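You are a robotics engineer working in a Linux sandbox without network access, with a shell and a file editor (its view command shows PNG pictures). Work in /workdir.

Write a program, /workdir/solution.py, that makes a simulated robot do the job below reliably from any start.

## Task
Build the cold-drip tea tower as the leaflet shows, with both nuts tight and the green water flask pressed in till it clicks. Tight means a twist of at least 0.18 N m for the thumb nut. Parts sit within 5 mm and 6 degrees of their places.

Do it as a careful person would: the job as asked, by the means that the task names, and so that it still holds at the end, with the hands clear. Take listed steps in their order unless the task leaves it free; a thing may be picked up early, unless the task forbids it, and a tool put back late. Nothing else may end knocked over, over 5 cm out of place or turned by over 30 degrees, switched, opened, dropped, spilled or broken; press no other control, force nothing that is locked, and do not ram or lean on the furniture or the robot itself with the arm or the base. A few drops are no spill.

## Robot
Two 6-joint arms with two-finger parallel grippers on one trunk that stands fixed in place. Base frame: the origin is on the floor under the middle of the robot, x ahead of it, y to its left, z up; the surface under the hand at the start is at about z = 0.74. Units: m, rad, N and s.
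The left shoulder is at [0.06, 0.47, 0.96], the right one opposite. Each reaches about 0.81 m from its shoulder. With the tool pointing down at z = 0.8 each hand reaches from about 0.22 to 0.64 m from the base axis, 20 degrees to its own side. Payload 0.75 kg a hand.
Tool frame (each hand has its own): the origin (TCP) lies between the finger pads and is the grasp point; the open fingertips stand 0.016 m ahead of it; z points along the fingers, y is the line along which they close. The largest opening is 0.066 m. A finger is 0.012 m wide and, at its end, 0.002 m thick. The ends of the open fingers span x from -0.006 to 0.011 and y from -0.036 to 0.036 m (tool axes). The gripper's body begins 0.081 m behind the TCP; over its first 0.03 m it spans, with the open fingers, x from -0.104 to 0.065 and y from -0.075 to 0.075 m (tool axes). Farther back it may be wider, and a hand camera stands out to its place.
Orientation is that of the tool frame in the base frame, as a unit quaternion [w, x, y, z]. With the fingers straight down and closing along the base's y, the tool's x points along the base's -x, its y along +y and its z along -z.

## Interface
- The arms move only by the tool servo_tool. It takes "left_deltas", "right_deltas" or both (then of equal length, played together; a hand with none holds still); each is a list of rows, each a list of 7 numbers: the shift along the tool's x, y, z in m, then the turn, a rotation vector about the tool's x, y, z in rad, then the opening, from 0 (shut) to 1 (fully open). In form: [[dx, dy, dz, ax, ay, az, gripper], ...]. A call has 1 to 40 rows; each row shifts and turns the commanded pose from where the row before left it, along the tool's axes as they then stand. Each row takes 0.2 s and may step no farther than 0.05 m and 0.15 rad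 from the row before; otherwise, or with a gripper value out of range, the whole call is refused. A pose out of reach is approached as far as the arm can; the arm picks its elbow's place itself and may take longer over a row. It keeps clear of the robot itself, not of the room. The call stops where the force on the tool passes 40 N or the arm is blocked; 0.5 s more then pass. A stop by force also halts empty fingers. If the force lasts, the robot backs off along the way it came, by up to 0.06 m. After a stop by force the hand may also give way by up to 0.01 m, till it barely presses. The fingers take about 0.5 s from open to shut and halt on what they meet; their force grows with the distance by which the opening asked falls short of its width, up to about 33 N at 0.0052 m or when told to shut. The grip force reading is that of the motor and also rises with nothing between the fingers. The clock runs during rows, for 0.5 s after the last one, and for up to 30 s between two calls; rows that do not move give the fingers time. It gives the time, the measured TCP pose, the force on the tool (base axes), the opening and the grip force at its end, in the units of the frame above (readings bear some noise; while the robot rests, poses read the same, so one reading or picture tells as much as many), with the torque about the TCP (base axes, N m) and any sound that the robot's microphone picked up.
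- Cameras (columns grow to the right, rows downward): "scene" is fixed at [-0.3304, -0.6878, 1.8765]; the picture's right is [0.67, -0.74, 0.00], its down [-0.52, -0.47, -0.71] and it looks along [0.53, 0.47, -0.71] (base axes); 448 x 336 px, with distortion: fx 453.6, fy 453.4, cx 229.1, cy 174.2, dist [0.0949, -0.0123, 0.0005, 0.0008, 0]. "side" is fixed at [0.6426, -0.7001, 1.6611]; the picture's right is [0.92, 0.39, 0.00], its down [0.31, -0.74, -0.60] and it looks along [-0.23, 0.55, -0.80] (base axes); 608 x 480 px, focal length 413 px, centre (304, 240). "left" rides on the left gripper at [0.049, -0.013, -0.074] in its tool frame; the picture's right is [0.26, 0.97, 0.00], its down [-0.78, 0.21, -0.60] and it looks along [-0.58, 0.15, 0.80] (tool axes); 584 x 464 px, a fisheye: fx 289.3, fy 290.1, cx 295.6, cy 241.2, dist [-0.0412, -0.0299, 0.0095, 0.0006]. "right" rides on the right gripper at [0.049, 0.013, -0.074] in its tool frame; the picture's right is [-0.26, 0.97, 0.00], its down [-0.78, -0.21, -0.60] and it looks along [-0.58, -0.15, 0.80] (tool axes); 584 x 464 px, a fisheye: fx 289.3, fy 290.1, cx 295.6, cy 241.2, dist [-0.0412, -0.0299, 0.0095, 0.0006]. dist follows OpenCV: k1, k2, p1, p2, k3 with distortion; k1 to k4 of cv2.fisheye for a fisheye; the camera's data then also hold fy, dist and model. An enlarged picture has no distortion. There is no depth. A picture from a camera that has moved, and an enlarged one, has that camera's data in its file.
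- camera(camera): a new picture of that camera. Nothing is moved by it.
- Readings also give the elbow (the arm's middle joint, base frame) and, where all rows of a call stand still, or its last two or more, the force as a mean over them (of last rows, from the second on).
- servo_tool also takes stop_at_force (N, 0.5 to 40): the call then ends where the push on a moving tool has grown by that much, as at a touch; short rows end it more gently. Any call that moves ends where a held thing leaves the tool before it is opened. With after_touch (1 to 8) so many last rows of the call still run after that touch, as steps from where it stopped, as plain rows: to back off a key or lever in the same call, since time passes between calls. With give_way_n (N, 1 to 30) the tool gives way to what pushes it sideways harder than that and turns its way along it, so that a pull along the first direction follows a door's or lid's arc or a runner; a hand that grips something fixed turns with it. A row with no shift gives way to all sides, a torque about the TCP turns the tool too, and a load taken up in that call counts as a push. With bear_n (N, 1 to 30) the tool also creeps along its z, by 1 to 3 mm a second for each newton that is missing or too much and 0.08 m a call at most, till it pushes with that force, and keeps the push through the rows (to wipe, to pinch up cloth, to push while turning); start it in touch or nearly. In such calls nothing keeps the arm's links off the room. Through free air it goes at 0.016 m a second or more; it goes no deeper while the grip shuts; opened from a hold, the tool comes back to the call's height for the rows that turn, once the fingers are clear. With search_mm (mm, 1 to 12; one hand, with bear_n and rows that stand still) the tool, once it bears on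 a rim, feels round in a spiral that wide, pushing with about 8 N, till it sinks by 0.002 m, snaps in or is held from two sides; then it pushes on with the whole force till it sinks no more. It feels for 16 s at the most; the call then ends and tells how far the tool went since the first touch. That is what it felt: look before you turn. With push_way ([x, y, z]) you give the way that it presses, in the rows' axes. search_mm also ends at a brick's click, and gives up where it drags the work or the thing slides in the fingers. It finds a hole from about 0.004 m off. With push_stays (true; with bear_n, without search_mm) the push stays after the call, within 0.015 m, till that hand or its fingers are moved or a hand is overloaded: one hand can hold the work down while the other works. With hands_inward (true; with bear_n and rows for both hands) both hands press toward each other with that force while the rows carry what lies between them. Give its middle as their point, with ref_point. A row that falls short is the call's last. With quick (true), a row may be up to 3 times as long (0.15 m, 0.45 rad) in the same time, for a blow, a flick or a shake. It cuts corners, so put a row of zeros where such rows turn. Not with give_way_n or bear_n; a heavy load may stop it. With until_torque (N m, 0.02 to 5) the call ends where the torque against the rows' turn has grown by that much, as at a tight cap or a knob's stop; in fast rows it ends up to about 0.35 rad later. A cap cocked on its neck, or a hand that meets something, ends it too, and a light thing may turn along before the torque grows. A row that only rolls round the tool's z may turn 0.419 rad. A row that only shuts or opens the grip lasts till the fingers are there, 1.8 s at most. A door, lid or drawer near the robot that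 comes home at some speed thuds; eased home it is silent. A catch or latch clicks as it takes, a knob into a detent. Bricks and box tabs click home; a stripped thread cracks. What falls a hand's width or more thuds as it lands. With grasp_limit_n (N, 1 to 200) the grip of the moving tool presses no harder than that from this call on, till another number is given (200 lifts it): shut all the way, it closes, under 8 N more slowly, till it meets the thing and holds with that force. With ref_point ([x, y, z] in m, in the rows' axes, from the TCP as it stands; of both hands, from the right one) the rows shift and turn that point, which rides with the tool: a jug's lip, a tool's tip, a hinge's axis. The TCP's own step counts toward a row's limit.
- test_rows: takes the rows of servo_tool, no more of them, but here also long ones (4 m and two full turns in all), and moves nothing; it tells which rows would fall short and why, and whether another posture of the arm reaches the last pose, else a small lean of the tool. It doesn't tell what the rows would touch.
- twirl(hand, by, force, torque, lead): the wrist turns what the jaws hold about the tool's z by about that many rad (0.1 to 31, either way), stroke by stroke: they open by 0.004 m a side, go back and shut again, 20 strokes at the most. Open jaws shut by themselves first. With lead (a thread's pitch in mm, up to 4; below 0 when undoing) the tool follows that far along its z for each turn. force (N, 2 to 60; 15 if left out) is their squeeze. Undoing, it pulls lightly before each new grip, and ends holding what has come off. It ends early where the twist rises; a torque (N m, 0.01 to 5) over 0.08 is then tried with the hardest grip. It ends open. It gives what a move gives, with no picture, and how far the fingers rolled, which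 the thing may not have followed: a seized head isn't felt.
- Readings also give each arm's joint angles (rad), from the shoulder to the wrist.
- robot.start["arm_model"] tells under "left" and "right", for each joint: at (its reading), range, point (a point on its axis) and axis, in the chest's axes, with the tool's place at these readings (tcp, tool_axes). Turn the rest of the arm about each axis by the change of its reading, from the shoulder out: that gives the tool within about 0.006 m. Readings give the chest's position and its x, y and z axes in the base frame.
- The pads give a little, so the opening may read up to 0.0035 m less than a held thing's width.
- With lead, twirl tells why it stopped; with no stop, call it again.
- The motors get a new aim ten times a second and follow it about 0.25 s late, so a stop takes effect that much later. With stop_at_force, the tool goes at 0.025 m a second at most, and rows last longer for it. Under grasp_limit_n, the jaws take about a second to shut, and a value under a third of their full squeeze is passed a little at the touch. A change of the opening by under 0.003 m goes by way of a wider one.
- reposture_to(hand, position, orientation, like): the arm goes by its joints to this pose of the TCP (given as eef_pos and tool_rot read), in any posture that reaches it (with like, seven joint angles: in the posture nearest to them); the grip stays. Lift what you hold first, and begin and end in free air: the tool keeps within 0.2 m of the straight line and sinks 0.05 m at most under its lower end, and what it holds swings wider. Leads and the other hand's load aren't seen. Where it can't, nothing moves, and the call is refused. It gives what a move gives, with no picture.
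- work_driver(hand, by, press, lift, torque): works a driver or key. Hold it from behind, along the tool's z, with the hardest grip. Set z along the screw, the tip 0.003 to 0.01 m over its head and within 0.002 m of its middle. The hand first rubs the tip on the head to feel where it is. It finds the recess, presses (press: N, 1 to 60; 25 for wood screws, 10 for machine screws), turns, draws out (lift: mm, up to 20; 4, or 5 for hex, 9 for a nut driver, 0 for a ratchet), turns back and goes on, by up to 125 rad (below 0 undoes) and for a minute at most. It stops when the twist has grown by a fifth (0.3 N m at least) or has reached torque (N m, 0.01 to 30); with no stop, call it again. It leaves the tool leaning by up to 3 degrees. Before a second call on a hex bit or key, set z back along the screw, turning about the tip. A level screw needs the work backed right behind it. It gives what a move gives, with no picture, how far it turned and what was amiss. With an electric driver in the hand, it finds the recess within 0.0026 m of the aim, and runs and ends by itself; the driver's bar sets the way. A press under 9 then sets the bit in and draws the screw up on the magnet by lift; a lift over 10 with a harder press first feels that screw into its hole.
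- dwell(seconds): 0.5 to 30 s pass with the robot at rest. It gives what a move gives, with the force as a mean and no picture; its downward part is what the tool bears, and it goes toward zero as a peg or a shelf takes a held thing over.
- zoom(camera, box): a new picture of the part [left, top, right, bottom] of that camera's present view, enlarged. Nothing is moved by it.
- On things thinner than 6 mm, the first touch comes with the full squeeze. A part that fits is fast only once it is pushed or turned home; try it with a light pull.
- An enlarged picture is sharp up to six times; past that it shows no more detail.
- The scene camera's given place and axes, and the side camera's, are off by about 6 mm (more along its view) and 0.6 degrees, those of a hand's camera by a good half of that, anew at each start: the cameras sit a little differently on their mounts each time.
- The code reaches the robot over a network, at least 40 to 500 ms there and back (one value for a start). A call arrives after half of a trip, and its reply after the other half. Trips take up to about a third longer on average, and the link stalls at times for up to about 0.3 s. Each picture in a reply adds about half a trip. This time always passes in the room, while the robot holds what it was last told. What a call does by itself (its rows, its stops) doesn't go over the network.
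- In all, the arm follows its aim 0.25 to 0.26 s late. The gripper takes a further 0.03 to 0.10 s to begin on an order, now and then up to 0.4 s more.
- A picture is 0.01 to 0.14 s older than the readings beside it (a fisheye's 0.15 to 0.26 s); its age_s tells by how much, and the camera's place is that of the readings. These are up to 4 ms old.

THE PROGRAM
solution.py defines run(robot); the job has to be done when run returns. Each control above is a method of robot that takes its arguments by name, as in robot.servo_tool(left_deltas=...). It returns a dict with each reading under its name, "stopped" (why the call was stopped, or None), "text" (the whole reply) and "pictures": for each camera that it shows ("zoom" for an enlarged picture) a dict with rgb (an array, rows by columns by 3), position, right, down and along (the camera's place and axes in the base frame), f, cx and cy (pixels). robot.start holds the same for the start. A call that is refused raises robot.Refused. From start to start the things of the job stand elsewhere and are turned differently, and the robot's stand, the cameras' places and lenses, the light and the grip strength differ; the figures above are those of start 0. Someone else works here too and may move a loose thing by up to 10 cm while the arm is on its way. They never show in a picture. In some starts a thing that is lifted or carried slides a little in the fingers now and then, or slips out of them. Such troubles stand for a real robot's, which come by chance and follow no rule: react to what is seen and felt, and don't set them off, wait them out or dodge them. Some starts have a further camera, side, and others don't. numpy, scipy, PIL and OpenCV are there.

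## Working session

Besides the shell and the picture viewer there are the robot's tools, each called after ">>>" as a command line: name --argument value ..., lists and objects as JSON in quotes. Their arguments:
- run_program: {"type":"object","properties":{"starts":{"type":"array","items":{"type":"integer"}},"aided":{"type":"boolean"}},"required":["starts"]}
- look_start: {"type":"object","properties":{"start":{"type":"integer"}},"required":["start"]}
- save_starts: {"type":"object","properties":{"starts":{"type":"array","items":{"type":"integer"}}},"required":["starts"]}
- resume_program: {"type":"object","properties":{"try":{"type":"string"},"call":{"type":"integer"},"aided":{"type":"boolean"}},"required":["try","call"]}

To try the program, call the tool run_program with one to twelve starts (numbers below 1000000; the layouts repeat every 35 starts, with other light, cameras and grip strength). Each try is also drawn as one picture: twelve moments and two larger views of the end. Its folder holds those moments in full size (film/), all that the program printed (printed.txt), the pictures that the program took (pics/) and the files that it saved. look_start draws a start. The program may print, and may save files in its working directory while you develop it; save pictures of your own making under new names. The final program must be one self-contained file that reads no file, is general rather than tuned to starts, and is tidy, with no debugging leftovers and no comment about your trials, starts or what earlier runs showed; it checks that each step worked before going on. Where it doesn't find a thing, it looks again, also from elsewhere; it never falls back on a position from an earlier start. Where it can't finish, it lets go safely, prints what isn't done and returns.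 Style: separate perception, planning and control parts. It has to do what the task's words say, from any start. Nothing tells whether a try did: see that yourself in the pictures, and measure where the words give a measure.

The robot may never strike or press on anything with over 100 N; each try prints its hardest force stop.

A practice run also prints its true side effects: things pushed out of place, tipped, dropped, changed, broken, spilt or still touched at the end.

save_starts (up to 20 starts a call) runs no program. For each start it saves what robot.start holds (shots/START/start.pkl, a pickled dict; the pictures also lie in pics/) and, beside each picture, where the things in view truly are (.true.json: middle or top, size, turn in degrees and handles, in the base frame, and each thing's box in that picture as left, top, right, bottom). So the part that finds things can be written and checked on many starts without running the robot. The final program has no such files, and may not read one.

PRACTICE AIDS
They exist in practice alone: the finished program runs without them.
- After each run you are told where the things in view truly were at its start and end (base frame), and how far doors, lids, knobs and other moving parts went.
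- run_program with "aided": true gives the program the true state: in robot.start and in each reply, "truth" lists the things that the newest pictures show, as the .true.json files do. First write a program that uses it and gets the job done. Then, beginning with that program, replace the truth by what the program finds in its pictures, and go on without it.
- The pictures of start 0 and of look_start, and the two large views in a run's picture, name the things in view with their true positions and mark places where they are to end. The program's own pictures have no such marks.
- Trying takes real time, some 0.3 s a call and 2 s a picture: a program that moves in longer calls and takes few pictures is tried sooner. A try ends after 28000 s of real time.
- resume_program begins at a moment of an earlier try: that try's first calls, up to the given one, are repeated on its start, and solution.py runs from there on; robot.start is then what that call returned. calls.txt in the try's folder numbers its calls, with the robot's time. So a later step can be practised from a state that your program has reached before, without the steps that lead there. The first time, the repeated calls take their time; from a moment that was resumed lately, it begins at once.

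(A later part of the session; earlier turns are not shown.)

```bash
cd /workdir; cat src/50_plan.py
```

```text
# ======================================================================================
# Planning: the leaflet's steps and the ways to hold each part
# ======================================================================================

class Setback(Exception):
    """Something did not go as planned; the step has to be tried again."""


class Stuck(Exception):
    """The job can't be finished."""


class NoWay(Setback):
    """An arm can't go the way it was to go; it still stands in free air."""


class Lost(Setback):
    """A part has slipped from the fingers or isn't where it was; it has to be looked for."""

    def __init__(self, thing, how):
        super().__init__(f"the {thing.kind.name} {how}")
        self.thing = thing


class Step(NamedTuple):
    """A part goes onto a `support`: its foot comes `height` mm above the support's foot
    and `aside` mm along the plinth from the middle, after `depth` mm of sliding in
    and, before that, `lead_in` mm of passing over something loosely."""

    kind: Kind
    support: Kind
    height: float
    depth: float
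    aside: float = 0
    lead_in: float = 0


STEPS = (
    Step(POST, PLINTH, 6, 24, POST_OFFSET),
    Step(POST, PLINTH, 6, 24, -POST_OFFSET),
    Step(CARAFE, PLINTH, 25, 5),
    Step(FUNNEL, CARAFE, 77, 8),
    Step(SQUARE_SHELF, POST, 134, 118, lead_in=25),
    Step(CHAMBER, SQUARE_SHELF, -2.5, 14.5),
    Step(SIEVE, CHAMBER, 27, 48),
    Step(TEA_BALL, SIEVE, 56, 3),
    Step(SPREADER, SIEVE, 51.5, 6.5),
    Step(ROUND_SHELF, POST, 252, 25),
    Step(NUT, POST, 271.5, 5.5, POST_OFFSET),
    Step(NUT, POST, 271.5, 5.5, -POST_OFFSET),
    Step(DRIPPER, ROUND_SHELF, -6, 18),
    Step(FLASK, DRIPPER, 27.5, 12.5),
    Step(LID, FLASK, 81, 7))


class Grasp(NamedTuple):
    """The tool's pose in a part's frame, the width held, and how much it is disliked."""

    frame: np.ndarray
    width: float
    cost: float


def grasps(width, spots, tilts, azimuths=(0,), pad=9):
    """Grasps with the point `pad` mm ahead of the TCP at each (x, z, cost) of a part."""
    return [Grasp(pose(np.array([x, 0, z]) * MM, aimed(np.radians(azimuth), np.radians(tilt)))
                  @ pose(np.array([-3, 0, -pad]) * MM), width * MM, cost)
            for x, z, cost in spots for tilt in tilts for azimuth in azimuths]


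ANY_TILT = range(-90, 91, 10)
STEEP_TILT = range(-50, 51, 10)
FAR_TILT = (-53, -50, 44, 47, 50, 53)  # for a grasp by the very fingertips, at the end of the arm's reach
GRASPS = {
    POST: grasps(22, [(0, 112, 0), (0, 85, 0.3), (0, 60, 0.8)], range(-130, 131, 10)),
    CARAFE: grasps(50, [(0, 77, 0)], ANY_TILT),
    FUNNEL: grasps(54, [(0, 14, 0)], ANY_TILT) + grasps(54, [(0, 15, 3)], FAR_TILT, pad=15),
    SQUARE_SHELF: grasps(56, [(-x, 10, 0) for x in (60, 68, 76)], (30, 40, 45, 50, 55), pad=11)
    + grasps(56, [(-x, 10, 1.5 + x / 60) for x in (0, 40)], STEEP_TILT, pad=11),
    CHAMBER: grasps(54, [(0, 58, 0), (0, 69, 3)], ANY_TILT),
    SIEVE: grasps(54, [(0, 56, 0)], ANY_TILT, pad=11),
    TEA_BALL: grasps(27, [(0, 14, 0)], STEEP_TILT, pad=11) + grasps(27, [(0, 15, 3)], FAR_TILT, pad=14),
    SPREADER: grasps(52, [(0, 15, 0)], ANY_TILT, pad=11) + grasps(52, [(0, 13, 3)], FAR_TILT, pad=15),
    ROUND_SHELF: grasps(56, [(-x, 10, x / 60) for x in (0, 20, 40, 60, 76)], STEEP_TILT, pad=11),
    NUT: grasps(27.5, [(0, 11, 0)], ANY_TILT, pad=11) + grasps(27.5, [(0, 11, 3), (0, 14, 4)], FAR_TILT, pad=16),
    DRIPPER: grasps(44, [(0, 31, 0)], ANY_TILT, [a + b for a in (90, 270) for b in range(-45, 46, 15)])
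    + grasps(44, [(0, 36, 3)], (50,), [a + b for a in (90, 270) for b in range(-60, 61, 15)], pad=15),
    FLASK: grasps(60, [(0, 68, 0), (0, 80, 3)], ANY_TILT),
    LID: grasps(16, [(0, 23, 0)], (*STEEP_TILT, 55, 60, 65), pad=11) + grasps(16, [(0, 22, 3)], FAR_TILT, pad=15)}
NUT_TURNS = [grasp for tilt in range(30, 70, 3) for beyond, cost in ((6, 0), (3, 0.5), (0, 1.5), (-3, 3))
             for grasp in grasps(27.5, [(beyond, 11, cost)], [tilt], pad=11)]  # a tight nut rolls out of a shallow grip
HOOKS = grasps(0, [(0, 0, 0)], (-45, -35, 35, 45), range(0, 360, 15), pad=16)

STROKES = ((np.pi * 5 / 6, 0.0), (np.pi * 2 / 3, 0.2), (np.pi / 2, 0.6), (np.pi / 3, 1.6))  # sweep, cost
EASY, DEAD_END = 2.0, 20.0  # costs
HANDOVER = np.array([0.4, 0.0])  # both arms reach here


def opening_for(width):
    return min(width + 20 * MM, FULL_GAP)


def lookalikes(kind, frame, place):
    """The poses in which a part looks the same as in `frame`; a round one first faces a place."""
    first = 0 if kind.period or frame[2, 2] ** 2 < 0.9 else heading(within(frame, place))
    return np.array([spun(frame, first + angle) for angle in np.arange(0, 2 * np.pi - 0.01, kind.period or np.pi / 12)])


# ======================================================================================
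# Planning: room for the arms
# ======================================================================================

def strain(q):
    """How awkward postures are for fine work; infinite where they are unfit for it."""
    room = np.concatenate([np.minimum(q - JOINT_LOW, JOINT_HIGH - q) - JOINT_MARGIN,
                           (q[..., 2:3] - 0.45) / 2, (np.abs(q[..., 4:5]) - 0.22) / 2], -1)
    cost = np.exp(-room / 0.12).sum(-1) + 0.06 * (q[..., [3, 5]] ** 2).sum(-1) + 0.3 * (q[..., 4] < 0)
    return np.where((room > 0).all(-1), cost, np.inf)


@functools.cache
def skin_of(solid, step):
    return solid.skin(step)


class Clearance:
    """Tells how much room one arm, and what it holds, has to spare among obstacles."""

    PLENTY = 30 * MM

    def __init__(self, chain, gap, obstacles, load=None, floor=TABLE_Z):
        self.chain, self.obstacles, self.floor = chain, list(obstacles), floor
        self.middles = np.array([obstacle.middle for obstacle in self.obstacles])
        self.reaches = np.array([obstacle.solid.reach for obstacle in self.obstacles])
        skins = [carry(piece.frame, skin_of(piece.solid, (7 if k < 4 else 12) * MM))
                 for k, piece in enumerate(hand_pieces(chain.side, gap))]
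        self.hand = np.vstack(skins)
        self.margins = np.interp(self.hand[:, 2], [-0.16, -0.08, 0], np.array([10, 4, 0.5]) * MM)
        if load is not None:
            self.hand = np.vstack([self.hand, carry(load.frame, load.solid.skin)])
            self.margins = np.r_[self.margins, np.zeros(len(load.solid.skin))]
        self.limb = skin_of(ARM_PIECE, 24 * MM)
        self.margins = np.r_[self.margins, np.full(len(self.limb), 12 * MM)]

    def at(self, q):
        points = np.vstack([carry(self.chain.tool(q), self.hand),
                            carry(self.chain.limbs(q)[0], self.limb)])
        room = min(self.PLENTY, (points[:, 2] - self.floor - self.margins).min())
        near = cdist(self.middles, points) < self.reaches[:, None] + self.PLENTY
        for k in np.flatnonzero(near.any(1)):
            room = min(room, (self.obstacles[k].distance(points[near[k]]) - self.margins[near[k]]).min())
        return room

    def path(self, start, goal):
        """Postures that lead from `start` to `goal` with room to spare."""
        ends = np.array([start, goal])
        allowed = np.array([self.at(start), self.at(goal)]) - 2 * MM

        def travel(a, b):
            return length((b - a) * [0.6, 0.6, 0.45, 0.15, 0.2, 0.1])

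        def free(a, b, room):
            count = int(travel(a, b) / 0.02) + 2
            shares = np.linspace(0, 1, count)[np.argsort((np.arange(count) * 0.618 + 0.5) % 1)]
            return all(self.at(q) >= min(room, *(allowed + 0.15 * travel(ends, q)))
                       for q in a + shares[:, None] * (b - a))

        for room, count in ((20 * MM, 60), (12 * MM, 250)):
            stops = self._detours(start, goal, count)
            stops = np.vstack([ends] + [q for q in stops if self.at(q) >= room])
            cost, checked = travel(stops[:, None], stops) + 3 * self._skimming(stops) + 0.03, set()
            for _ in range(6 * count):
                total, previous = dijkstra(cost, indices=1, return_predecessors=True)
                if np.isinf(total[0]):
                    break
                route = [0]
                while route[-1] != 1:
                    route.append(previous[route[-1]])
                for a, b in itertools.pairwise(route):
                    if (a, b) not in checked and not free(stops[a], stops[b], room):
                        cost[a, b] = cost[b, a] = 0
                        break
                    checked.add((a, b))
                else:
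                    return stops[route[1:]]
        raise NoWay(f"the {self.chain.side} arm has no free path")

    def _skimming(self, stops):
        """For each pair of postures, how far the hand goes low among the loose parts, which may have been moved.

        Bending the wrist the other way counts as a long way.
        """
        tools = [self.chain.tool(q) for q in stops]
        low = np.interp([carry(tool, self.hand)[:, 2].min() - TABLE_Z for tool in tools], [0.09, 0.12], [1, 0])
        places = np.array([carry(tool, np.outer([0, -HAND_LENGTH], UP))[:, :2].ravel() for tool in tools])
        return (cdist(places, places) + 0.2 * (np.outer(stops[:, 4], stops[:, 4]) < 0)) * (low[:, None] + low) / 2

    def _detours(self, start, goal, count):
        """Postures above and behind both ends, and scattered between them."""
        random, stops = np.random.default_rng(count), []
        for q in (start, goal):
            tool = self.chain.tool(q)
            stops += [self.chain.joints(raised(tool, up) @ pose((0, 0, -back)), q[4] < 0)
                      for up in (0, 0.04, 0.1, 0.2) for back in (0, 0.05, 0.12) if up or back]
        between = start + np.clip(random.uniform(-0.2, 1.2, (count, 1)), 0, 1) * (goal - start)
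        stops = np.vstack([stops, between + random.normal([0, -0.3, 0.1, 0, 0, 0], 0.3, (count, 6))])
        return stops[((stops > JOINT_LOW + 0.08) & (stops < JOINT_HIGH - 0.08)).all(1)
                     & (stops[:, 2] > 0.5) & (np.abs(stops[:, 4]) > 0.25) & (stops[:, 1] > -0.9)]


# ======================================================================================
# Planning: taking, setting down and watching
# ======================================================================================

class Stance(NamedTuple):
    """How an arm holds a part where it stands.

    It comes and goes by `rise` straight above, and can turn the part clockwise by `sweep`.
    """

    cost: float
    side: str
    grasp: Grasp
    part: np.ndarray
    flipped: bool
    rise: float
    sweep: float

    @property
    def tool(self):
        return self.part @ self.grasp.frame


class Move(NamedTuple):
    """A part is fitted, set down elsewhere or towed, from one stance to the other."""

    cost: float
    how: str
    thing: Thing
    take: Stance
    put: Stance


def cheapest(choices):
    return min(filter(None, choices), key=lambda choice: choice.cost, default=None)


def towed(frame, hook, way, count):
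    """The poses of a flat part as its point `hook` is drawn along the table, `way` at a time."""
    frames = [frame]
    for _ in range(count):
        lever = frame[:3, :3] @ hook
        axes = about_z(np.cross(lever, way)[2] / (0.08 ** 2 + lever @ lever)) @ frame[:3, :3]
        frames.append(frame := pose(carry(frame, hook) + way - axes @ hook, axes))
    return frames


def passes(part, rise, sweep, spacing):
    """Poses that a part passes as it is raised, and as it is turned."""
    return np.array([raised(part, height) for height in np.linspace(0, rise, 2 + int(rise / spacing))]
                    + [spun(part, -angle) for angle in np.arange(sweep, 0, -10 * spacing)])


class Planner:
    def __init__(self, scene, chains):
        self.scene, self.chains = scene, chains
        self.failures = collections.Counter()

    def obstacles(self, *left_out):
        return self.scene.furniture + [thing for thing in self.scene.things if thing not in left_out]

    def shun(self, stance):
        """Makes a way of holding a part that has failed less welcome."""
        self.failures[stance.side, id(stance.grasp)] += 1

    def supposing(self, gone=(), steps=()):
        """A planner for the scene without some things, and with some more steps done."""
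        other = copy.copy(self)
        other.scene = scene = copy.copy(self.scene)
        scene.things, scene.built = [thing for thing in scene.things if thing not in gone], dict(scene.built)
        for step in steps:
            scene.things.append(Thing(step.kind, other.seat(step)))
            scene.built[scene.things[-1]] = scene.things[-1].frame
        return other

    def seat(self, step):
        """The pose in which a step's part belongs, on the parts as they now stand."""
        plinth = self.scene.all_of(PLINTH)[0].frame
        yaw = wrap(heading(plinth[:3, 0]) + np.pi / 2, np.pi) - np.pi / 2
        place = carry(pose(plinth[:3, 3], about_z(yaw)), np.array([step.aside, 0, step.height]) * MM)
        spots = np.array([carry(thing.frame, UP * step.height * MM) for thing in self.scene.built
                          if thing.kind is step.support])
        if step.support is POST and not step.aside:
            place, yaw = spots.mean(0), yaw + wrap(heading(spots[1] - spots[0]) - yaw, np.pi)
        elif step.support is not PLINTH:
            place = spots[length((spots - place)[:, :2]).argmin()]
        return pose(place, about_z(yaw))

    def stances(self, side, thing, grasp, frame, rise, sweeps):
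        """The stances within an arm's reach for a part at `frame`, the easiest first."""
        parts = lookalikes(thing.kind, frame, self.chains[side].shoulder)
        tools = parts @ grasp.frame
        parts, found = parts[(np.abs(tools[:, 2, 1]) < 0.14) & (tools[:, 2, 2] < 0.4)], []
        for (sweep, extra), flipped in itertools.product(sweeps, (False, True)):
            postures = self.chains[side].joints(passes(parts, rise, sweep, 0.04) @ grasp.frame, flipped)
            found += [Stance(cost + extra + self.failures[side, id(grasp)], side, grasp, part, flipped, rise, sweep)
                      for cost, part in zip(strain(postures).max(0), parts) if cost < np.inf]
        return sorted(found, key=lambda stance: stance.cost)

    def roomy(self, thing, stances):
        """The best of these stances, now with the cost of its crampedness; None if none fits."""
        best = None
        if stances:
            chain = self.chains[stances[0].side]
            clearance = Clearance(chain, opening_for(stances[0].grasp.width), self.obstacles(thing))
        for stance in stances:
            if best and stance.cost > best.cost - 0.3:
                break
            room = np.inf
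            for part in passes(stance.part, stance.rise, stance.sweep, 0.03):
                if room > 0:
                    room = min(room, clearance.at(chain.joints(part @ stance.grasp.frame, stance.flipped)))
            cost = stance.cost + np.exp(-room / (4 * MM))
            if room > 0 and (not best or cost < best.cost):
                best = stance._replace(cost=cost)
        return best

    @staticmethod
    def rise_over(thing, grasp, frame, depth):
        """How far the hand must rise to have its fingertips above a part, or the part out."""
        top = carry(frame, thing.solid.skin)[:, 2].max()
        sunk = max(top - carry(frame @ grasp.frame, PAD)[2], 0)
        if not depth:
            return sunk + 40 * MM
        return max(depth, sunk * (thing.kind is not POST)) + 25 * MM

    def options(self, thing, frame, depth=0.0, sweeps=((0.0, 0.0),), choices=()):
        """For each arm and grasp, the stances in reach for a part that is `depth` deep in at `frame`."""
        return {(side, k): self.stances(side, thing, grasp, frame, self.rise_over(thing, grasp, frame, depth), sweeps)
                for side in self.chains for k, grasp in enumerate(choices or GRASPS[thing.kind])}

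    def effort(self, thing):
        """The cost of taking a part where it is, or EASY if it is less than that."""
        least = np.inf
        for stances in self.options(thing, thing.frame).values():
            if least > EASY and (stance := self.roomy(thing, stances)):
                least = min(least, stance.cost)
        return max(least, EASY)

    def turning(self, nut):
        """The best stance in which to turn a nut that stands on its stud."""
        options = self.options(nut, nut.frame, 5 * MM, STROKES, NUT_TURNS).values()
        stances = [stance for stances in options if (stance := self.roomy(nut, stances))]
        if not stances:
            raise Setback("no arm can turn the nut")
        return min(stances, key=lambda stance: stance.cost + stance.grasp.cost + stance.tool[2, 2])

    def carry_between(self, thing, sources, targets, known):
        """The cheapest pair of stances with one grasp, and its cost."""
        def checked(stances):
            if id(stances) not in known:
                known[id(stances)] = stances, self.roomy(thing, stances)
            return known[id(stances)][1]

        def least(key):
            return sources[key][0].cost + targets[key][0].cost + sources[key][0].grasp.cost

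        best, tries = (np.inf, None, None), 0
        for key in sorted((key for key in sources if sources[key] and targets[key]), key=least):
            if least(key) > best[0] or tries > 8:
                break
            if (put := checked(targets[key])) and (take := checked(sources[key])):
                tries += 1
                if take.cost + put.cost + take.grasp.cost < best[0]:
                    best = take.cost + put.cost + take.grasp.cost, take, put
        return best

    def next_move(self, step):
        """A move that brings one of the step's parts on its way, or takes another out of its way."""
        move, things = self.bring(step), self.scene.loose(step.kind)
        if move and move.cost < DEAD_END:
            return move
        others = [other for other in self.scene.loose(*GRASPS) if other is not things[0]]
        others.sort(key=lambda other: length(other.middle[:2] - HANDOVER) if move else gap_between(things[0], other))
        for count, other in enumerate(others[:5], 1):
            freed = self.supposing(gone=others[:count]).bring(step)
            if freed and freed.cost < (DEAD_END if move else np.inf) and (clearing := self.aside(other)):
                return clearing
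        if not move:
            raise Setback(f"no arm can bring the {step.kind.name}")
        return move

    def bring(self, step):
        things = self.scene.loose(step.kind)
        return cheapest(self.transfer(thing, step) for thing in things) or self.tow(things[0])

    def hemmed_in(self):
        """The loose parts that the growing tower will make hard to reach."""
        loose, steps = self.scene.loose(*GRASPS), STEPS[len(self.scene.built) - 1:]
        now = self.supposing(loose)
        for index, step in enumerate(steps):
            later = self.supposing(loose, steps[:index])
            for thing in self.scene.loose(step.kind):
                if later.effort(thing) > now.effort(thing) + 0.3:
                    yield thing

    def transfer(self, thing, step):
        """The move that fits a part; None if there is none.

        Where no arm can both take and fit it with ease, it is first set down elsewhere.
        """
        seat, depth, known = self.seat(step), (step.depth + step.lead_in) * MM, {}
        at_seat = length((thing.frame - seat)[:2, 3]) < 15 * MM
        sources = self.options(thing, thing.frame, depth * at_seat)
        targets = self.options(thing, seat, depth)
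        cost, take, put = self.carry_between(thing, sources, targets, known)
        best, found = Move(cost - 3.0, "fit", thing, take, put), 0
        for spot in self.free_spots(thing) if cost > 5.0 and self.effort(thing) < np.inf else ():
            between = self.options(thing, spot)
            onward = min(self.carry_between(thing, between, targets, known)[0], DEAD_END + 100 * abs(spot[1, 3]))
            if onward < best.cost:
                cost, take, put = self.carry_between(thing, sources, between, known)
                found += onward + cost < DEAD_END
                best = cheapest([best, Move(onward + cost / 2, "set down", thing, take, put)])
            if found >= 12:
                break
        return best if best.take else None

    def aside(self, thing):
        """A move that sets a part down in a roomy place, in easy reach; None if there is none."""
        sources, known, obstacles = self.options(thing, thing.frame), {}, self.obstacles(thing)

        def crowding(frame):
            gaps = [gap_between(Thing(thing.kind, frame), other) - 0.08 * (other in self.scene.built)
                    for other in obstacles + [thing]]
            return np.exp(-np.array(gaps) / 0.04).sum() + 0.5 * (abs(frame[1, 3]) < 0.2)

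        pairs = ((crowding(spot), *self.carry_between(thing, sources, self.options(thing, spot), known))
                 for spot in sorted(self.free_spots(thing, 0.5), key=crowding))
        moves = (Move(3 * crowded + cost, "set down", thing, take, put) for crowded, cost, take, put in pairs if take)
        return cheapest(itertools.islice(moves, 12))

    def tow(self, thing):
        """A move that draws a shelf into reach by one of its holes; None if there is none."""
        wrists = np.array([carry(grasp.frame, -UP * HAND_LENGTH) for grasp in GRASPS[thing.kind]])
        shoulders = [chain.shoulder for chain in self.chains.values()]

        def stretch_to(frame):
            return cdist(carry(frame, np.vstack([wrists, wrists * [-1, 1, 1]])), shoulders).min()

        def room_at(frame):
            return min(gap_between(Thing(thing.kind, frame), other) for other in self.obstacles(thing))

        ends, least = [], min(12 * MM, room_at(thing.frame))
        homeward = heading(min(shoulders - thing.middle, key=length))
        for hole, azimuth in itertools.product(thing.solid.holes, homeward + np.radians(range(-50, 51, 10))):
            hook = np.r_[hole.centre, 8 * MM if hole.half[0] > 10 * MM else 11 * MM]
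            for count, frame in enumerate(towed(thing.frame, hook, about_z(azimuth)[:, 0] * 10 * MM, 24)):
                if room_at(frame) < least:
                    break
                if count % 2 and stretch_to(frame) < stretch_to(thing.frame) - 20 * MM:
                    ends.append((40 * max(stretch_to(frame), 0.52) + count / 20 + 3 * MM / hole.half[0],
                                 carry(thing.frame, hook), carry(frame, hook), frame))
        for _, start, end, frame in sorted(ends, key=lambda end: end[0]):
            if take := self.hooking(thing, start, end):
                grasp = take.grasp._replace(frame=inverse(frame) @ pose(end) @ take.grasp.frame)
                return Move(0, "tow", thing, take, take._replace(part=frame, grasp=grasp))
        return None

    def hooking(self, thing, start, end):
        """A stance in which the shut fingers can go from one point to another; None if there is none."""
        track = np.array([pose(point + UP * up) for point in np.linspace(start, end, 6) for up in (0, 40 * MM)])
        for side, chain in self.chains.items():
            choices = [(strain(postures).max() + self.failures[side, id(hook)], hook, flipped, postures)
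                       for hook in HOOKS for flipped in (False, True)
                       for postures in [chain.joints(track @ hook.frame, flipped)]]
            clearance = Clearance(chain, 0, self.obstacles(thing))
            for cost, hook, flipped, postures in sorted(choices, key=lambda choice: choice[0]):
                if cost < np.inf and all(clearance.at(q) > 2.5 * MM for q in postures):
                    return Stance(cost, side, hook, track[0], flipped, 40 * MM, 0.0)
        return None

    def free_spots(self, thing, width=0.3):
        """Poses on the table, clear of everything, where a part may be set down for a while."""
        kind, random = thing.kind, np.random.default_rng(0)
        guesses = random.uniform([0.27, -width, -np.pi], [0.56, width, np.pi], (2500 if kind.period else 400, 3))
        obstacles, count = self.obstacles(thing), 0
        for x, y, yaw in guesses[np.argsort(length(np.abs(guesses[:, :2]) - [0.35, width - 0.3]))]:
            spot = Thing(kind, pose((x, y, TABLE_Z), about_z(yaw)) @ kind.rest)
            if (count < 150 and self.scene.on_mat(spot)
                    and all(gap_between(spot, other) > 20 * MM for other in obstacles)):
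                count += 1
                yield spot.frame

    def viewpoint(self, side, gap, spots, obstacles, azimuths, slope, subjects=()):
        """The cost and the posture of a good view of the spots; no posture if there is none.

        The camera should look along one of the azimuths, and down at about that slope. The arm
        keeps clear of the obstacles, which may also hide the spots, and of the subjects.
        """
        chain, middle, random = self.chains[side], spots.mean(0), np.random.default_rng(1)
        nearest = 0.15 + 0.8 * length(spots - middle).max()
        low, high = [-np.pi, slope - 0.4, nearest, -np.pi, -0.3], [np.pi, slope + 0.5, nearest + 0.2, np.pi, 0.4]
        guesses = random.uniform(low, high, (4000, 5))
        angles = np.c_[guesses[:, 0], np.pi / 2 + guesses[:, 1], guesses[:, 3]]
        looks = Rotation.from_euler("ZYZ", angles)
        cameras = np.tile(pose(), (len(guesses), 1, 1))
        cameras[:, :3, 3] = middle - looks.apply(UP) * guesses[:, 2:3]
        cameras[:, :3, :3] = (looks * Rotation.from_euler("X", -guesses[:, 4:])).as_matrix()
        postures = chain.joints(cameras @ inverse(chain.eye()))
        cost = strain(postures) + 8 * (guesses[:, 2] - nearest) + 2 * (guesses[:, 1] - slope) ** 2
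        cost += 2.5 * (1 - np.cos(guesses[:, :1] - azimuths).max(1))
        clearance, best = Clearance(chain, gap, [*obstacles, *subjects]), (np.inf, None)
        for k in np.argsort(cost)[:250]:
            if cost[k] >= best[0]:
                break
            if clearance.at(postures[k]) >= 25 * MM:
                hidden = unit(within(cameras[k], spots))[:, 2] < 0.75
                for screen in obstacles + arm_pieces(chain, postures[k], gap)[:2]:
                    hidden |= screen.hides(spots, cameras[k, :3, 3], 0)
                if cost[k] + 4 * hidden.mean() < best[0]:
                    best = cost[k] + 4 * hidden.mean(), postures[k]
        return best
```

```bash
cd /workdir; cat src/20_parts.py; ./lg 029_start108 | grep -vE "nudge|travel|repos|lower|gap" | tail -32 | cut -c1-220
```

```text
# ======================================================================================
# Geometry: the robot's body
# ======================================================================================

FINGER = Hull([(x, y, z) for x, z, ys in (
    (-3, 16, (0, 2)), (9, 16, (0, 2)), (-21, -38, (5, 23)), (20, -38, (5, 23)),
    (-27, -58, (7, 27)), (23, -58, (7, 27)), (-21, -80, (8, 27)), (21, -80, (8, 27))) for y in ys])
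PAD = np.array([3, 0, 9]) * MM
FINGER_PIECES = (FINGER, box((15, 30), (6, 27), (-64, -44)))
HAND_PIECES = (
    box((-20, 20), (-76, 76), (-110, -80)),
    box((-34, 34), (-34, 34), (-225, -85)),
    Hull([(x, y, z) for x, z in ((-35, -110), (-88, -94), (-103, -100), (-113, -122), (-72, -144),
                                 (-35, -137)) for y in (-24, 24)]))
CAMERA_PIECE = Hull([(x, y, z) for x, z in ((30, -86), (58, -76), (66, -87), (53, -99), (30, -94))
                     for y in (-12, 12)])
ARM_PIECE = box((-30, 30), (-34, 34), (-30, 300))
PLATFORM = box((-400, 205), (-700, 700), (600, 835))


def finger_frames(gap):
    """The frames of the two fingers in the tool frame; one is the other's mirror image."""
    return [pose((0, side * gap / 2, 0), np.diag([1, side, 1])) for side in (1, -1)]


def hand_pieces(side, gap):
    """The hand's solids in the tool frame: the fingers first."""
    return ([Placed(piece, frame) for piece in FINGER_PIECES for frame in finger_frames(gap)]
            + [Placed(piece, pose()) for piece in HAND_PIECES]
            + [Placed(CAMERA_PIECE, pose((0, -14 * MM * SIDES[side], 0)))])


def arm_pieces(chain, q, gap):
    """The solids of a hand, its forearm and its upper arm in the base frame."""
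    tool = chain.tool(q)
    return ([Placed(piece.solid, tool @ piece.frame) for piece in hand_pieces(chain.side, gap)]
            + [Placed(ARM_PIECE, frame) for frame in chain.limbs(q)])


# ======================================================================================
# Geometry: the parts
# ======================================================================================

POST_OFFSET = 68
WOOD = (0.33, -0.3, -0.3)
BRASS = (0.22, -0.65, -0.25)


def resting(shape, tilt):
    """The pose in which a shape, tilted about its y, touches the floor with its middle over the origin."""
    axes = about_y(tilt)
    return pose((-(axes @ shape.middle)[0], 0, -(shape.skin @ axes[2]).min()), axes)


class Kind:
    """What is known of a kind of part beforehand.

    `tint` is its colour against the mat's, as the logarithms of red/green, blue/green and
    brightness. `period` is the least turn that leaves it the same: 0 if it is round.
    `rest` is how it is laid out on the table.
    """

    def __init__(self, name, shape, tint, period=0.0, tilt=0.0):
        self.name, self.shape, self.period = name, shape, period
        self.tint, self.rest = np.array(tint), resting(shape, tilt)

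    def rests(self):
        """All the ways in which it may come to lie after a fall."""
        if 0 < self.period < 2 * np.pi or isinstance(self.shape.solids[0], Ball):
            return [self.rest]
        section = np.mgrid[-0.04:0:0.5 * MM, 0:1, 0:0.1:0.5 * MM].reshape(3, -1).T
        section = section[self.shape.distance(section) <= 0][:, ::2]
        centre = [0, np.average(section[:, 1], weights=section[:, 0])]
        outline = np.vstack([section, section * [-1, 1]]) - centre
        corners = outline[ConvexHull(outline).vertices]
        sides = unit(np.roll(corners, -1, 0) - corners)
        steady = np.maximum((unit(corners) * sides).sum(1), -(unit(np.roll(corners, -1, 0)) * sides).sum(1)) < -0.12
        return [resting(self.shape, tilt) for tilt in np.sort(heading(sides[steady])) if tilt > -0.01]


def square(width, heights, x=0.0, bevel=0.0):
    return Prism((width, width), heights, bevel, x, bevel)


def board(*holes):
    return Shape(Prism((180, 56), (0, 12), 8.5, bevel=1), holes=holes)


PLINTH = Kind("marble plinth", Shape(
    Prism((190, 110), (0, 30), 12, bevel=2),
    holes=[bore(64, (25, 30))] + [hole for x in (POST_OFFSET, -POST_OFFSET) for hole in (
        square(16.6, (6, 28.4), x), Countersink((19.8, 19.8), (28.4, 30), x=x))]),
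    (-0.04, -0.17, -0.05), np.pi)
POST = Kind("post", Shape(
    square(16, (0, 26), bevel=0.7), square(22, (24, 134), bevel=0.5),
    square(16, (132, 252), bevel=0.5), Lathe((0, 250), (3.9, 250), (3.9, 276.5), (0, 277))),
    WOOD, np.pi / 2, tilt=np.pi / 2)
SQUARE_SHELF = Kind("square-holed shelf", board(
    *[square(17.4, (0, 12), x) for x in (POST_OFFSET, -POST_OFFSET)], bore(37.6, (0, 12))),
    WOOD, np.pi)
ROUND_SHELF = Kind("round-holed shelf", board(
    *[bore(10.2, (0, 12), x) for x in (POST_OFFSET, -POST_OFFSET)], bore(23.3, (0, 12))),
    WOOD, np.pi)
CARAFE = Kind("glass carafe", Shape(Lathe(
    (0, 0), (27.5, 0), (30.5, 2), (30.5, 52), (25, 66), (25, 85), (21.5, 85), (21.5, 66), (27, 52),
    (27, 5), (0, 5))), (-0.04, -0.06, -0.15))
FUNNEL = Kind("china funnel", Shape(Lathe(
    (4, 0), (20, 0), (21, 8), (27, 8), (27, 20), (26, 20), (4, 7))), (0.11, -0.15, 0.25))
CHAMBER = Kind("leaf chamber", Shape(Lathe(
    (0, 0), (17, 0), (17.5, 14.5), (27, 14.5), (27, 75), (23.3, 75), (23.3, 20), (0, 18))),
    (0.43, -0.63, -0.4))
SIEVE = Kind("sieve", Shape(Lathe(
    (0, 0), (20.7, 0), (22, 2), (22, 48), (27, 48), (27, 57), (26, 58), (18.8, 58), (18.8, 48),
    (20.5, 46), (20.5, 4), (0, 4))), (0.08, -0.12, -0.05))
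TEA_BALL = Kind("tea ball", Shape(Ball(13.5)), (0.03, -0.46, -0.25))
SPREADER = Kind("drip spreader", Shape(Lathe(
    (0, 0), (16.5, 0), (17.5, 6.5), (26, 6.5), (26, 17), (23, 17), (20, 11), (0, 8))), (-0.15, 0.2, -0.1))
NUT = Kind("thumb nut", Shape(Lathe(
    (4.2, 0), (13.4, 0), (13.7, 16), (7.1, 24), (0, 26), (0, 16), (4.2, 16))), BRASS)
KNOB = Kind("dripper's knob", Shape(Placed(
    Lathe((0, 20), (2.3, 20), (2.3, 28), (5.7, 28), (5.7, 33.2), (0, 33.2)),
    pose(UP * 26.3 * MM, about_x(np.pi / 2)))), (0, 0, -0.8))
DRIPPER = Kind("brass dripper", Shape(Lathe(
    (0, 0), (9.7, 0), (11, 2), (11, 18), (22, 18), (22, 40), (17.4, 40), (16.2, 39), (16.2, 27.3),
    (0, 27.3)), *KNOB.shape.solids), BRASS, 2 * np.pi)
FLASK = Kind("green water flask", Shape(Lathe(
    (0, 0), (15.5, 0), (15.3, 15), (30, 30), (30, 88), (26.5, 88), (26.5, 30.5), (3, 15), (0, 15))),
    (-0.39, -0.4, -0.25))
LID = Kind("walnut lid", Shape(
    Lathe((0, 0), (23, 0), (25, 8), (0, 8)), Prism((60, 60), (7, 13), 30, bevel=1),
    Prism((16.6, 16.6), (10, 27), 8.3, bevel=1.2)), WOOD)
DISH = Kind("tiny dish", Shape(Lathe(
    (0, 0), (18, 0), (27.5, 12), (25.5, 12), (17, 3), (0, 3))), (0.05, -0.17, 0.35))
STOCK = {PLINTH: 1, POST: 2, SQUARE_SHELF: 1, ROUND_SHELF: 1, CARAFE: 1, FUNNEL: 1, CHAMBER: 1,
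         SIEVE: 1, TEA_BALL: 1, SPREADER: 1, NUT: 2, DRIPPER: 1, FLASK: 1, LID: 1, DISH: 1}


class Thing(Placed):
    """A part, and where it is believed to be."""

    def __init__(self, kind, frame):
        super().__init__(kind.shape, frame)
        self.kind = kind

    def spin_like(self, frame):
        """Turns a round part about its own axis till it is as near to `frame` as may be."""
        if not self.kind.period:
            self.frame = spun(self.frame, heading(frame[:3, 0] @ self.frame[:3, :3]))

    def face(self, way):
        """Turns a post, which is too slim for its turn to show, square to what holds it."""
        if self.kind is POST:
            self.frame = spun(self.frame, wrap(heading(way @ self.frame[:3, :3]), POST.period))


 313 435 measure funnel 0.83 change [-0 -0 -0.2 -0.1 -1.7 -0.1] off seat [0.7 0.1 12 -11.4 2.4 -0] true [531 -99 864] y119.0 t1
 328 446 measure funnel 0.89 change [-0.4 -0.2 0.1 -0.2 -0.4 -0.3] off seat [-0.2 0.3 1.1 -0.7 -9 0] true [530 -99 852] y120.0 t0
 336 453 measure funnel 0.84 change [-0.2 0.6 1.1 -2.5 -2.2 0.4] off seat [0.6 0 1.2 -2.5 -2.2 0] true [531 -99 852] y119.0 t0
 336 453 CHECKPOINT STEP square-holed shelf real 637 cpu 74 01:35
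 336 453 plan fit squar r c1.3 t55 at [513 -274 759] q[0.6 0.7 2.1 0.8 -0.6 -0.2] > r c0.3 t55 at [534 -193 899] q[0.2 0.6 1.5 1.2 1.1 -1.8]
 340 462 confirm squar True 0.71 [0.9 0.3 0.1 -0 0.5 -0.7] [596.8 -269 745.9]
 357 488 measure squar 0.73 change [0.1 1.3 1.4 5.8 -10.9 1.7] off seat [3.5 -0.3 169.3 -0.1 -27.9 4.1] true [533 -100 1055] y90.0 t1
 368 497 measure squar 0.75 change [0.5 -0.1 -0.3 1.5 -3.1 -3.7] off seat [-0.5 -0.4 122.1 8.2 -10.4 2.5] true [529 -100 1008] y90.0 t1
 397 520 measure squar 0.79 change [-1.3 0.2 1.6 7.4 -3.8 6.2] off seat [-0.7 0.1 2.8 25.7 -18.3 17.3] true [530 -99 888] y91.0 t1
 404 526 measure squar 0.79 change [0.3 -0.4 1.1 8.2 0.8 1.7] off seat [-0.5 -0.1 1.9 7.3 -10.6 13.3] true [533 -98 887] y90.0 t1
 412 532 measure squar 0.75 change [-3.5 -1.1 0.7 2.7 3.1 3] off seat [0.1 -0.4 0.7 2.7 3.1 1.6] true [530 -100 886] y90.0 t0
 412 532 CHECKPOINT STEP leaf chamber real 730 cpu 82 01:37
 412 532 plan fit chamber l c0.6 t80 at [594 297 803] q[-0.1 0.9 1.8 1 -1 -0.3] > l c1.6 t80 at [528 -108 940] q[-1.1 1.1 0.8 1.7 0.8 -1.7]
 416 542 confirm chamber True 0.94 [-0.8 0.9 0.1 0.1 0.3 0] [598.6 291.9 777.6]
 423 550 TEXT servo_tool stopped in row 4 (left hand): the held thing left the tool; the commanded pose is now the measured one ['stopped in row 4 (left hand): the held thing left the tool; the comman
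 439 588 confirm sieve True 0.71 [-0.7 -1.2 0.1 -0.3 -0.1 0] [456.7 266.3 769.2]
 439 588 search [('chamber', array([641.9, 350.6, 765.1]), 90)]
 439 588 CHECKPOINT STEP leaf chamber real 766 cpu 85 01:38
 439 588 SETBACK do no arm can bring the leaf chamber
 439 588 CHECKPOINT STEP leaf chamber real 769 cpu 86 01:38
 439 588 SETBACK do no arm can bring the leaf chamber
 439 588 CHECKPOINT STEP leaf chamber real 770 cpu 86 01:38
 439 588 SETBACK do no arm can bring the leaf chamber
 439 588 CHECKPOINT STEP leaf chamber real 771 cpu 87 01:38
 439 588 SETBACK do no arm can bring the leaf chamber
 439 588 CHECKPOINT STEP leaf chamber real 772 cpu 88 01:38
 439 588 SETBACK do no arm can bring the leaf chamber
 439 588 CHECKPOINT STEP leaf chamber real 773 cpu 89 01:38
 439 588 SETBACK do no arm can bring the leaf chamber
 439 588 CHECKPOINT STEP leaf chamber real 774 cpu 89 01:38
 439 588 SETBACK do no arm can bring the leaf chamber
 442 606 CHECKPOINT END real 782 cpu 91 01:38
```

```bash
cd /workdir; ./lg 029_start108 412 424 | cut -c1-220; ./lg 029_start122 | grep -vE "nudge|travel|repos|lower|gap" | tail -28 | head -16| cut -c1-220; cat src/65_hands.py
```

```text
 412 532 measure squar 0.75 change [-3.5 -1.1 0.7 2.7 3.1 3] off seat [0.1 -0.4 0.7 2.7 3.1 1.6] true [530 -100 886] y90.0 t0
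 412 532 CHECKPOINT STEP leaf chamber real 730 cpu 82 01:37
 412 532 plan fit chamber l c0.6 t80 at [594 297 803] q[-0.1 0.9 1.8 1 -1 -0.3] > l c1.6 t80 at [528 -108 940] q[-1.1 1.1 0.8 1.7 0.8 -1.7]
 414 538 reposture l dq [-4.2 46.2 -4.4 -5.2 15.1 -6]
 415 542 travel l 2 dq [3 4.4 0.8 -10.9 3 7.9]
 416 542 confirm chamber True 0.94 [-0.8 0.9 0.1 0.1 0.3 0] [598.6 291.9 777.6]
 417 543  nudge l [-1.9 -2.3 -22.5] went [-1.9 -3.6 -21.5] F [-2.7 -0.2 2] 1.4
 417 543 lower l miss [0.1 1.3 -1 -5.6 0.8 -15.6] F [-2.7 0 2]
 418 544  nudge l [0 1.3 -12] went [0.3 0.6 -12.1] F [-3 -0.1 2.6] 1.9
 419 545  nudge l [-0.3 0.7 -12] went [0 1 -12.6] F [-2.6 0.2 1.7] 1.0
 420 546  nudge l [0 0 -8.4] went [0.2 -0.2 -8.4] F [-2.9 0.8 2.6] 1.8
 420 546 lower l miss [-0.5 0 0 -7.8 2.8 -20.6] F [-2.8 1 2.6]
 421 547 gap l (0, 200) 52.8
 422 548  nudge l [0 0 3] went [-0.5 -0.3 -0.3] F [2.7 -0.5 -4.1] -3.3
 423 550 TEXT servo_tool stopped in row 4 (left hand): the held thing left the tool; the commanded pose is now the measured one ['stopped in row 4 (left hand): the held thing left the tool; the comman
 423 550 SETBACK nudge the leaf chamber slipped out of the fingers
 424 552 gap l (0.066,) 65.9
1446 1888 stroke 90 M [8 2 4 5 4 10] net [0 -5 0 -1 -4 2] true [530 68 1024] y62.0 t0
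1457 1903 stroke 90 M [10 6 3 3 7 12] net [2 -1 -1 -3 -1 4] true [531 68 1023] y-19.0 t0
1470 1920 stroke 83 M [9 7 1 9 25 34 24] net [1 0 -3 3 17 26 16] true [529 68 1023] y-102.0 t0
1476 1929 stroke 4 M [41] net [33] true [532 68 1023] y-102.0 t0
1481 1936 stroke 4 M [41] net [33] true [532 68 1023] y-102.0 t0
1488 1940 measure nut 0.81 change [-0.3 0.2 0.3 -5 2.7 52.2] off seat [0.2 0.2 0.3 -5 2.6 -0] true [530 68 1023] y-102.0 t0
1488 1940 CHECKPOINT STEP brass dripper real 2497 cpu 191 02:06
1488 1940 plan set down dripper l c0.1 t10 at [397 26 780] q[-0.9 0.8 1.2 0.1 0.9 -0.2] > l c0.3 t10 at [319 12 780] q[-1.1 0.8 1.2 0.2 1.1 -1.8]
1490 1954 confirm dripper True 0.78 [-0.1 0.1 -0 -0.1 -0.1 3.4] [396.5 27.5 760]
1500 1968 TEXT servo_tool stopped in row 10 (left hand): the held thing left the tool; the commanded pose is now the measured one ['stopped in row 10 (left hand): the held thing left the tool; the com
1516 2012 confirm lid True 0.78 [0.4 -0.3 -0 -0 -0 -0] [437.3 -247.3 753.3]
1516 2012 confirm dish False 0.34 [0 0 0 0 0 0] [357.1 -76.7 746]
1516 2012 search [('dripper', array([312.1, 91.9, 761.1]), 178), ('dish', array([357.1, -76.2, 746]), 0)]
1516 2012 CHECKPOINT STEP brass dripper real 2565 cpu 213 02:07
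1516 2012 SETBACK do no arm can bring the brass dripper
1516 2012 CHECKPOINT STEP brass dripper real 2567 cpu 215 02:07


# ======================================================================================
# Control: both arms among the parts
# ======================================================================================

PARKED = np.array([0, -0.3, 1.6, 0, 1.5, 0])


def upright(frame, up=UP):
    """`frame`, turned about its origin the shortest way till its direction `up` points up."""
    way = frame[:3, :3] @ up
    swing = np.cross(way, UP)
    return nudged(frame, np.r_[0, 0, 0, unit(swing) * np.arctan2(length(swing), way[2])])


class Hands:
    """Takes parts, carries them and sets them down, with the arms clear of each other."""

    def __init__(self, robot):
        self.arms = {side: Arm(robot, side) for side in SIDES}
        for arm, partner in itertools.permutations(self.arms.values()):
            arm.partner = partner
        chains = {side: arm.chain for side, arm in self.arms.items()}
        self.scene = Scene(chains.values())
        self.planner = Planner(self.scene, chains)

    def body(self, arm):
        return arm_pieces(*arm.state)

    def path(self, arm, goal):
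        obstacles = self.planner.obstacles(arm.held) + self.body(arm.partner)
        return Clearance(arm.chain, arm.gap, obstacles, arm.load).path(arm.q, goal)

    def park(self, arm):
        if np.abs(arm.q - PARKED).max() > 0.1:
            arm.travel(self.path(arm, PARKED))

    def move(self, arm, goal):
        """Brings an arm into a posture; if need be, it bends its wrist over where it parks."""
        try:
            arm.travel(self.path(arm, goal), rest=2)
        except NoWay:
            self.park(arm.partner)
            for bend in (arm.q[4], goal[4]) if arm.q[4] * goal[4] < 0 else ():
                arm.travel(self.path(arm, np.r_[PARKED[:4], 0.3 * np.sign(bend), 0]))
            arm.travel(self.path(arm, goal), rest=2)

    def make_room(self, arm, postures):
        """Parks the other arm if it is near to where this one is going."""
        clearance = Clearance(arm.chain, FULL_GAP, self.body(arm.partner), arm.load, floor=0)
        if any(clearance.at(q) < clearance.PLENTY for q in postures):
            self.park(arm.partner)

    def postures(self, stance):
        """The postures that an arm passes as it works in a stance."""
        parts = passes(stance.part, stance.rise, stance.sweep, 0.05)
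        return self.arms[stance.side].chain.joints(parts @ stance.grasp.frame, stance.flipped)

    def hover(self, stance):
        """Brings an arm above a stance."""
        arm = self.arms[stance.side]
        self.make_room(arm, self.postures(stance))
        self.move(arm, arm.chain.joints(raised(stance.tool, stance.rise), stance.flipped))
        return arm

    def go_round(self, spots, azimuths, slope):
        """Aims a camera at the spots along each of the azimuths; yields the arm each time."""
        obstacles = self.planner.obstacles()
        for azimuth in azimuths:
            offers = {arm: self.planner.viewpoint(arm.side, arm.gap, spots, obstacles, [azimuth], slope)
                      for arm in self.arms.values()}
            arm = min(offers, key=lambda arm: offers[arm][0])
            if offers[arm][1] is not None:
                self.make_room(arm, [offers[arm][1]])
                self.move(arm, offers[arm][1])
                yield arm

    def close_on(self, thing, stance, tolerance):
        """Comes down round a part and grips it."""
        arm = self.arms[stance.side]
        if arm.lower(stance.tool, PAD, tolerance, 0.03, stride=12 * MM) > 3 * MM:
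            raise Setback(f"the fingers don't get round the {thing.kind.name}")
        arm.set_gap(0, 10 if thing.kind is TEA_BALL else 200)
        if not -5 * MM < arm.gap - stance.grasp.width < 2 * MM:
            raise Setback(f"the fingers missed the {thing.kind.name}")
        aside = arm.tool[:3, 1] * (arm.tool[:3, 1] @ arm.miss(stance.tool, PAD)[:3])
        thing.frame = pose(-aside) @ stance.part
        arm.hold(thing)

    def find_below(self, thing, stance):
        """Goes above a part and looks at it; returns the stance for the part as it lies."""
        arm, planned = self.hover(stance), thing.frame
        if not self.scene.confirm(thing, [arm.look()]):
            raise Lost(thing, "is no longer where it was")
        if length(difference(thing.frame, planned)[3:]) > 0.25:
            raise Lost(thing, "is not turned as it was")
        return stance._replace(part=thing.frame @ inverse(planned) @ stance.part)

    def take(self, thing, stance):
        arm, stance = self.arms[stance.side], self.find_below(thing, stance)
        arm.opening = opening_for(stance.grasp.width) / FULL_GAP
        arm.lower(raised(stance.tool, stance.rise - 25 * MM), PAD, 2 * MM, 0.02, 25 * MM)
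        self.close_on(thing, stance, 1.2 * MM)
        arm.rise(stance.rise)

    def let_go(self, stance):
        """Opens the fingers; if they meet something as they spread, they draw back from it."""
        arm, width = self.arms[stance.side], stance.grasp.width
        arm.unload()
        arm.held = None
        arm.set_gap(opening_for(width))
        if arm.gap < opening_for(width) - 5 * MM:
            arm.set_gap((arm.gap + width) / 2)

    def leave(self, thing, stance):
        """Rises from a part on the table and sees that it lies as it should."""
        arm, thing.frame = self.arms[stance.side], stance.part
        arm.rise(stance.rise, rest=2)
        if not self.scene.confirm(thing, [arm.look()]):
            raise Lost(thing, "isn't where it was left")

    def set_down(self, thing, stance):
        arm = self.hover(stance)
        self.scene.track(thing, [arm.look()], arm.tool @ pose(PAD))
        arm.hold(thing)
        axes = upright(stance.tool @ arm.grip, stance.part[2, :3])[:3, :3]
        stance = stance._replace(part=pose(stance.part[:3, 3], axes))
        goal = stance.part @ inverse(arm.grip)
        arm.lower(raised(goal, 8 * MM), PAD, 4 * MM, 0.02, 15 * MM)
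        arm.lower(raised(goal, -10 * MM), PAD, stride=4 * MM)
        self.let_go(stance)
        self.leave(thing, stance)

    def tow(self, thing, start, end):
        """Puts the shut fingertips into a hole of a shelf and draws it along the table."""
        arm, tip = self.arms[start.side], PAD + UP * 7 * MM
        way = (end.tool - start.tool)[:3, 3]
        start = self.find_below(thing, start)
        arm.set_gap(0, 10)
        arm.lower(raised(start.tool, 10 * MM), tip, 0.8 * MM, 0.02, 15 * MM)
        arm.lower(start.tool, tip, stride=3 * MM)
        arm.unload()
        for share in np.linspace(0, 1, 2 + int(length(way) / (10 * MM)))[1:]:
            arm.nudge(arm.miss(pose(share * way) @ start.tool, tip)[:3] + UP * max(arm.borne - 3, 0) * MM, point=tip)
        arm.rise(20 * MM)
        arm.opening = 1.0
        self.leave(thing, end)

    def break_off(self, move):
        """Frees the hand in the middle of a move; a part that it carries goes back where it was."""
        arm = self.arms[move.take.side]
        stance = min(move.take, move.put, key=lambda stance: length((stance.tool - arm.tool)[:2, 3]))
        if move.how == "turn" or not arm.held:
            arm.held = None
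            arm.set_gap(0 if move.how == "tow" else max(opening_for(stance.grasp.width), arm.gap))
        miss = arm.miss(raised(stance.tool, stance.rise), PAD)
        if length(miss[:2]) < 60 * MM and miss[2] > 5 * MM:
            arm.rise(miss[2])
        if arm.held:
            self.set_down(move.thing, move.take)
        else:
            arm.set_gap(FULL_GAP)
```

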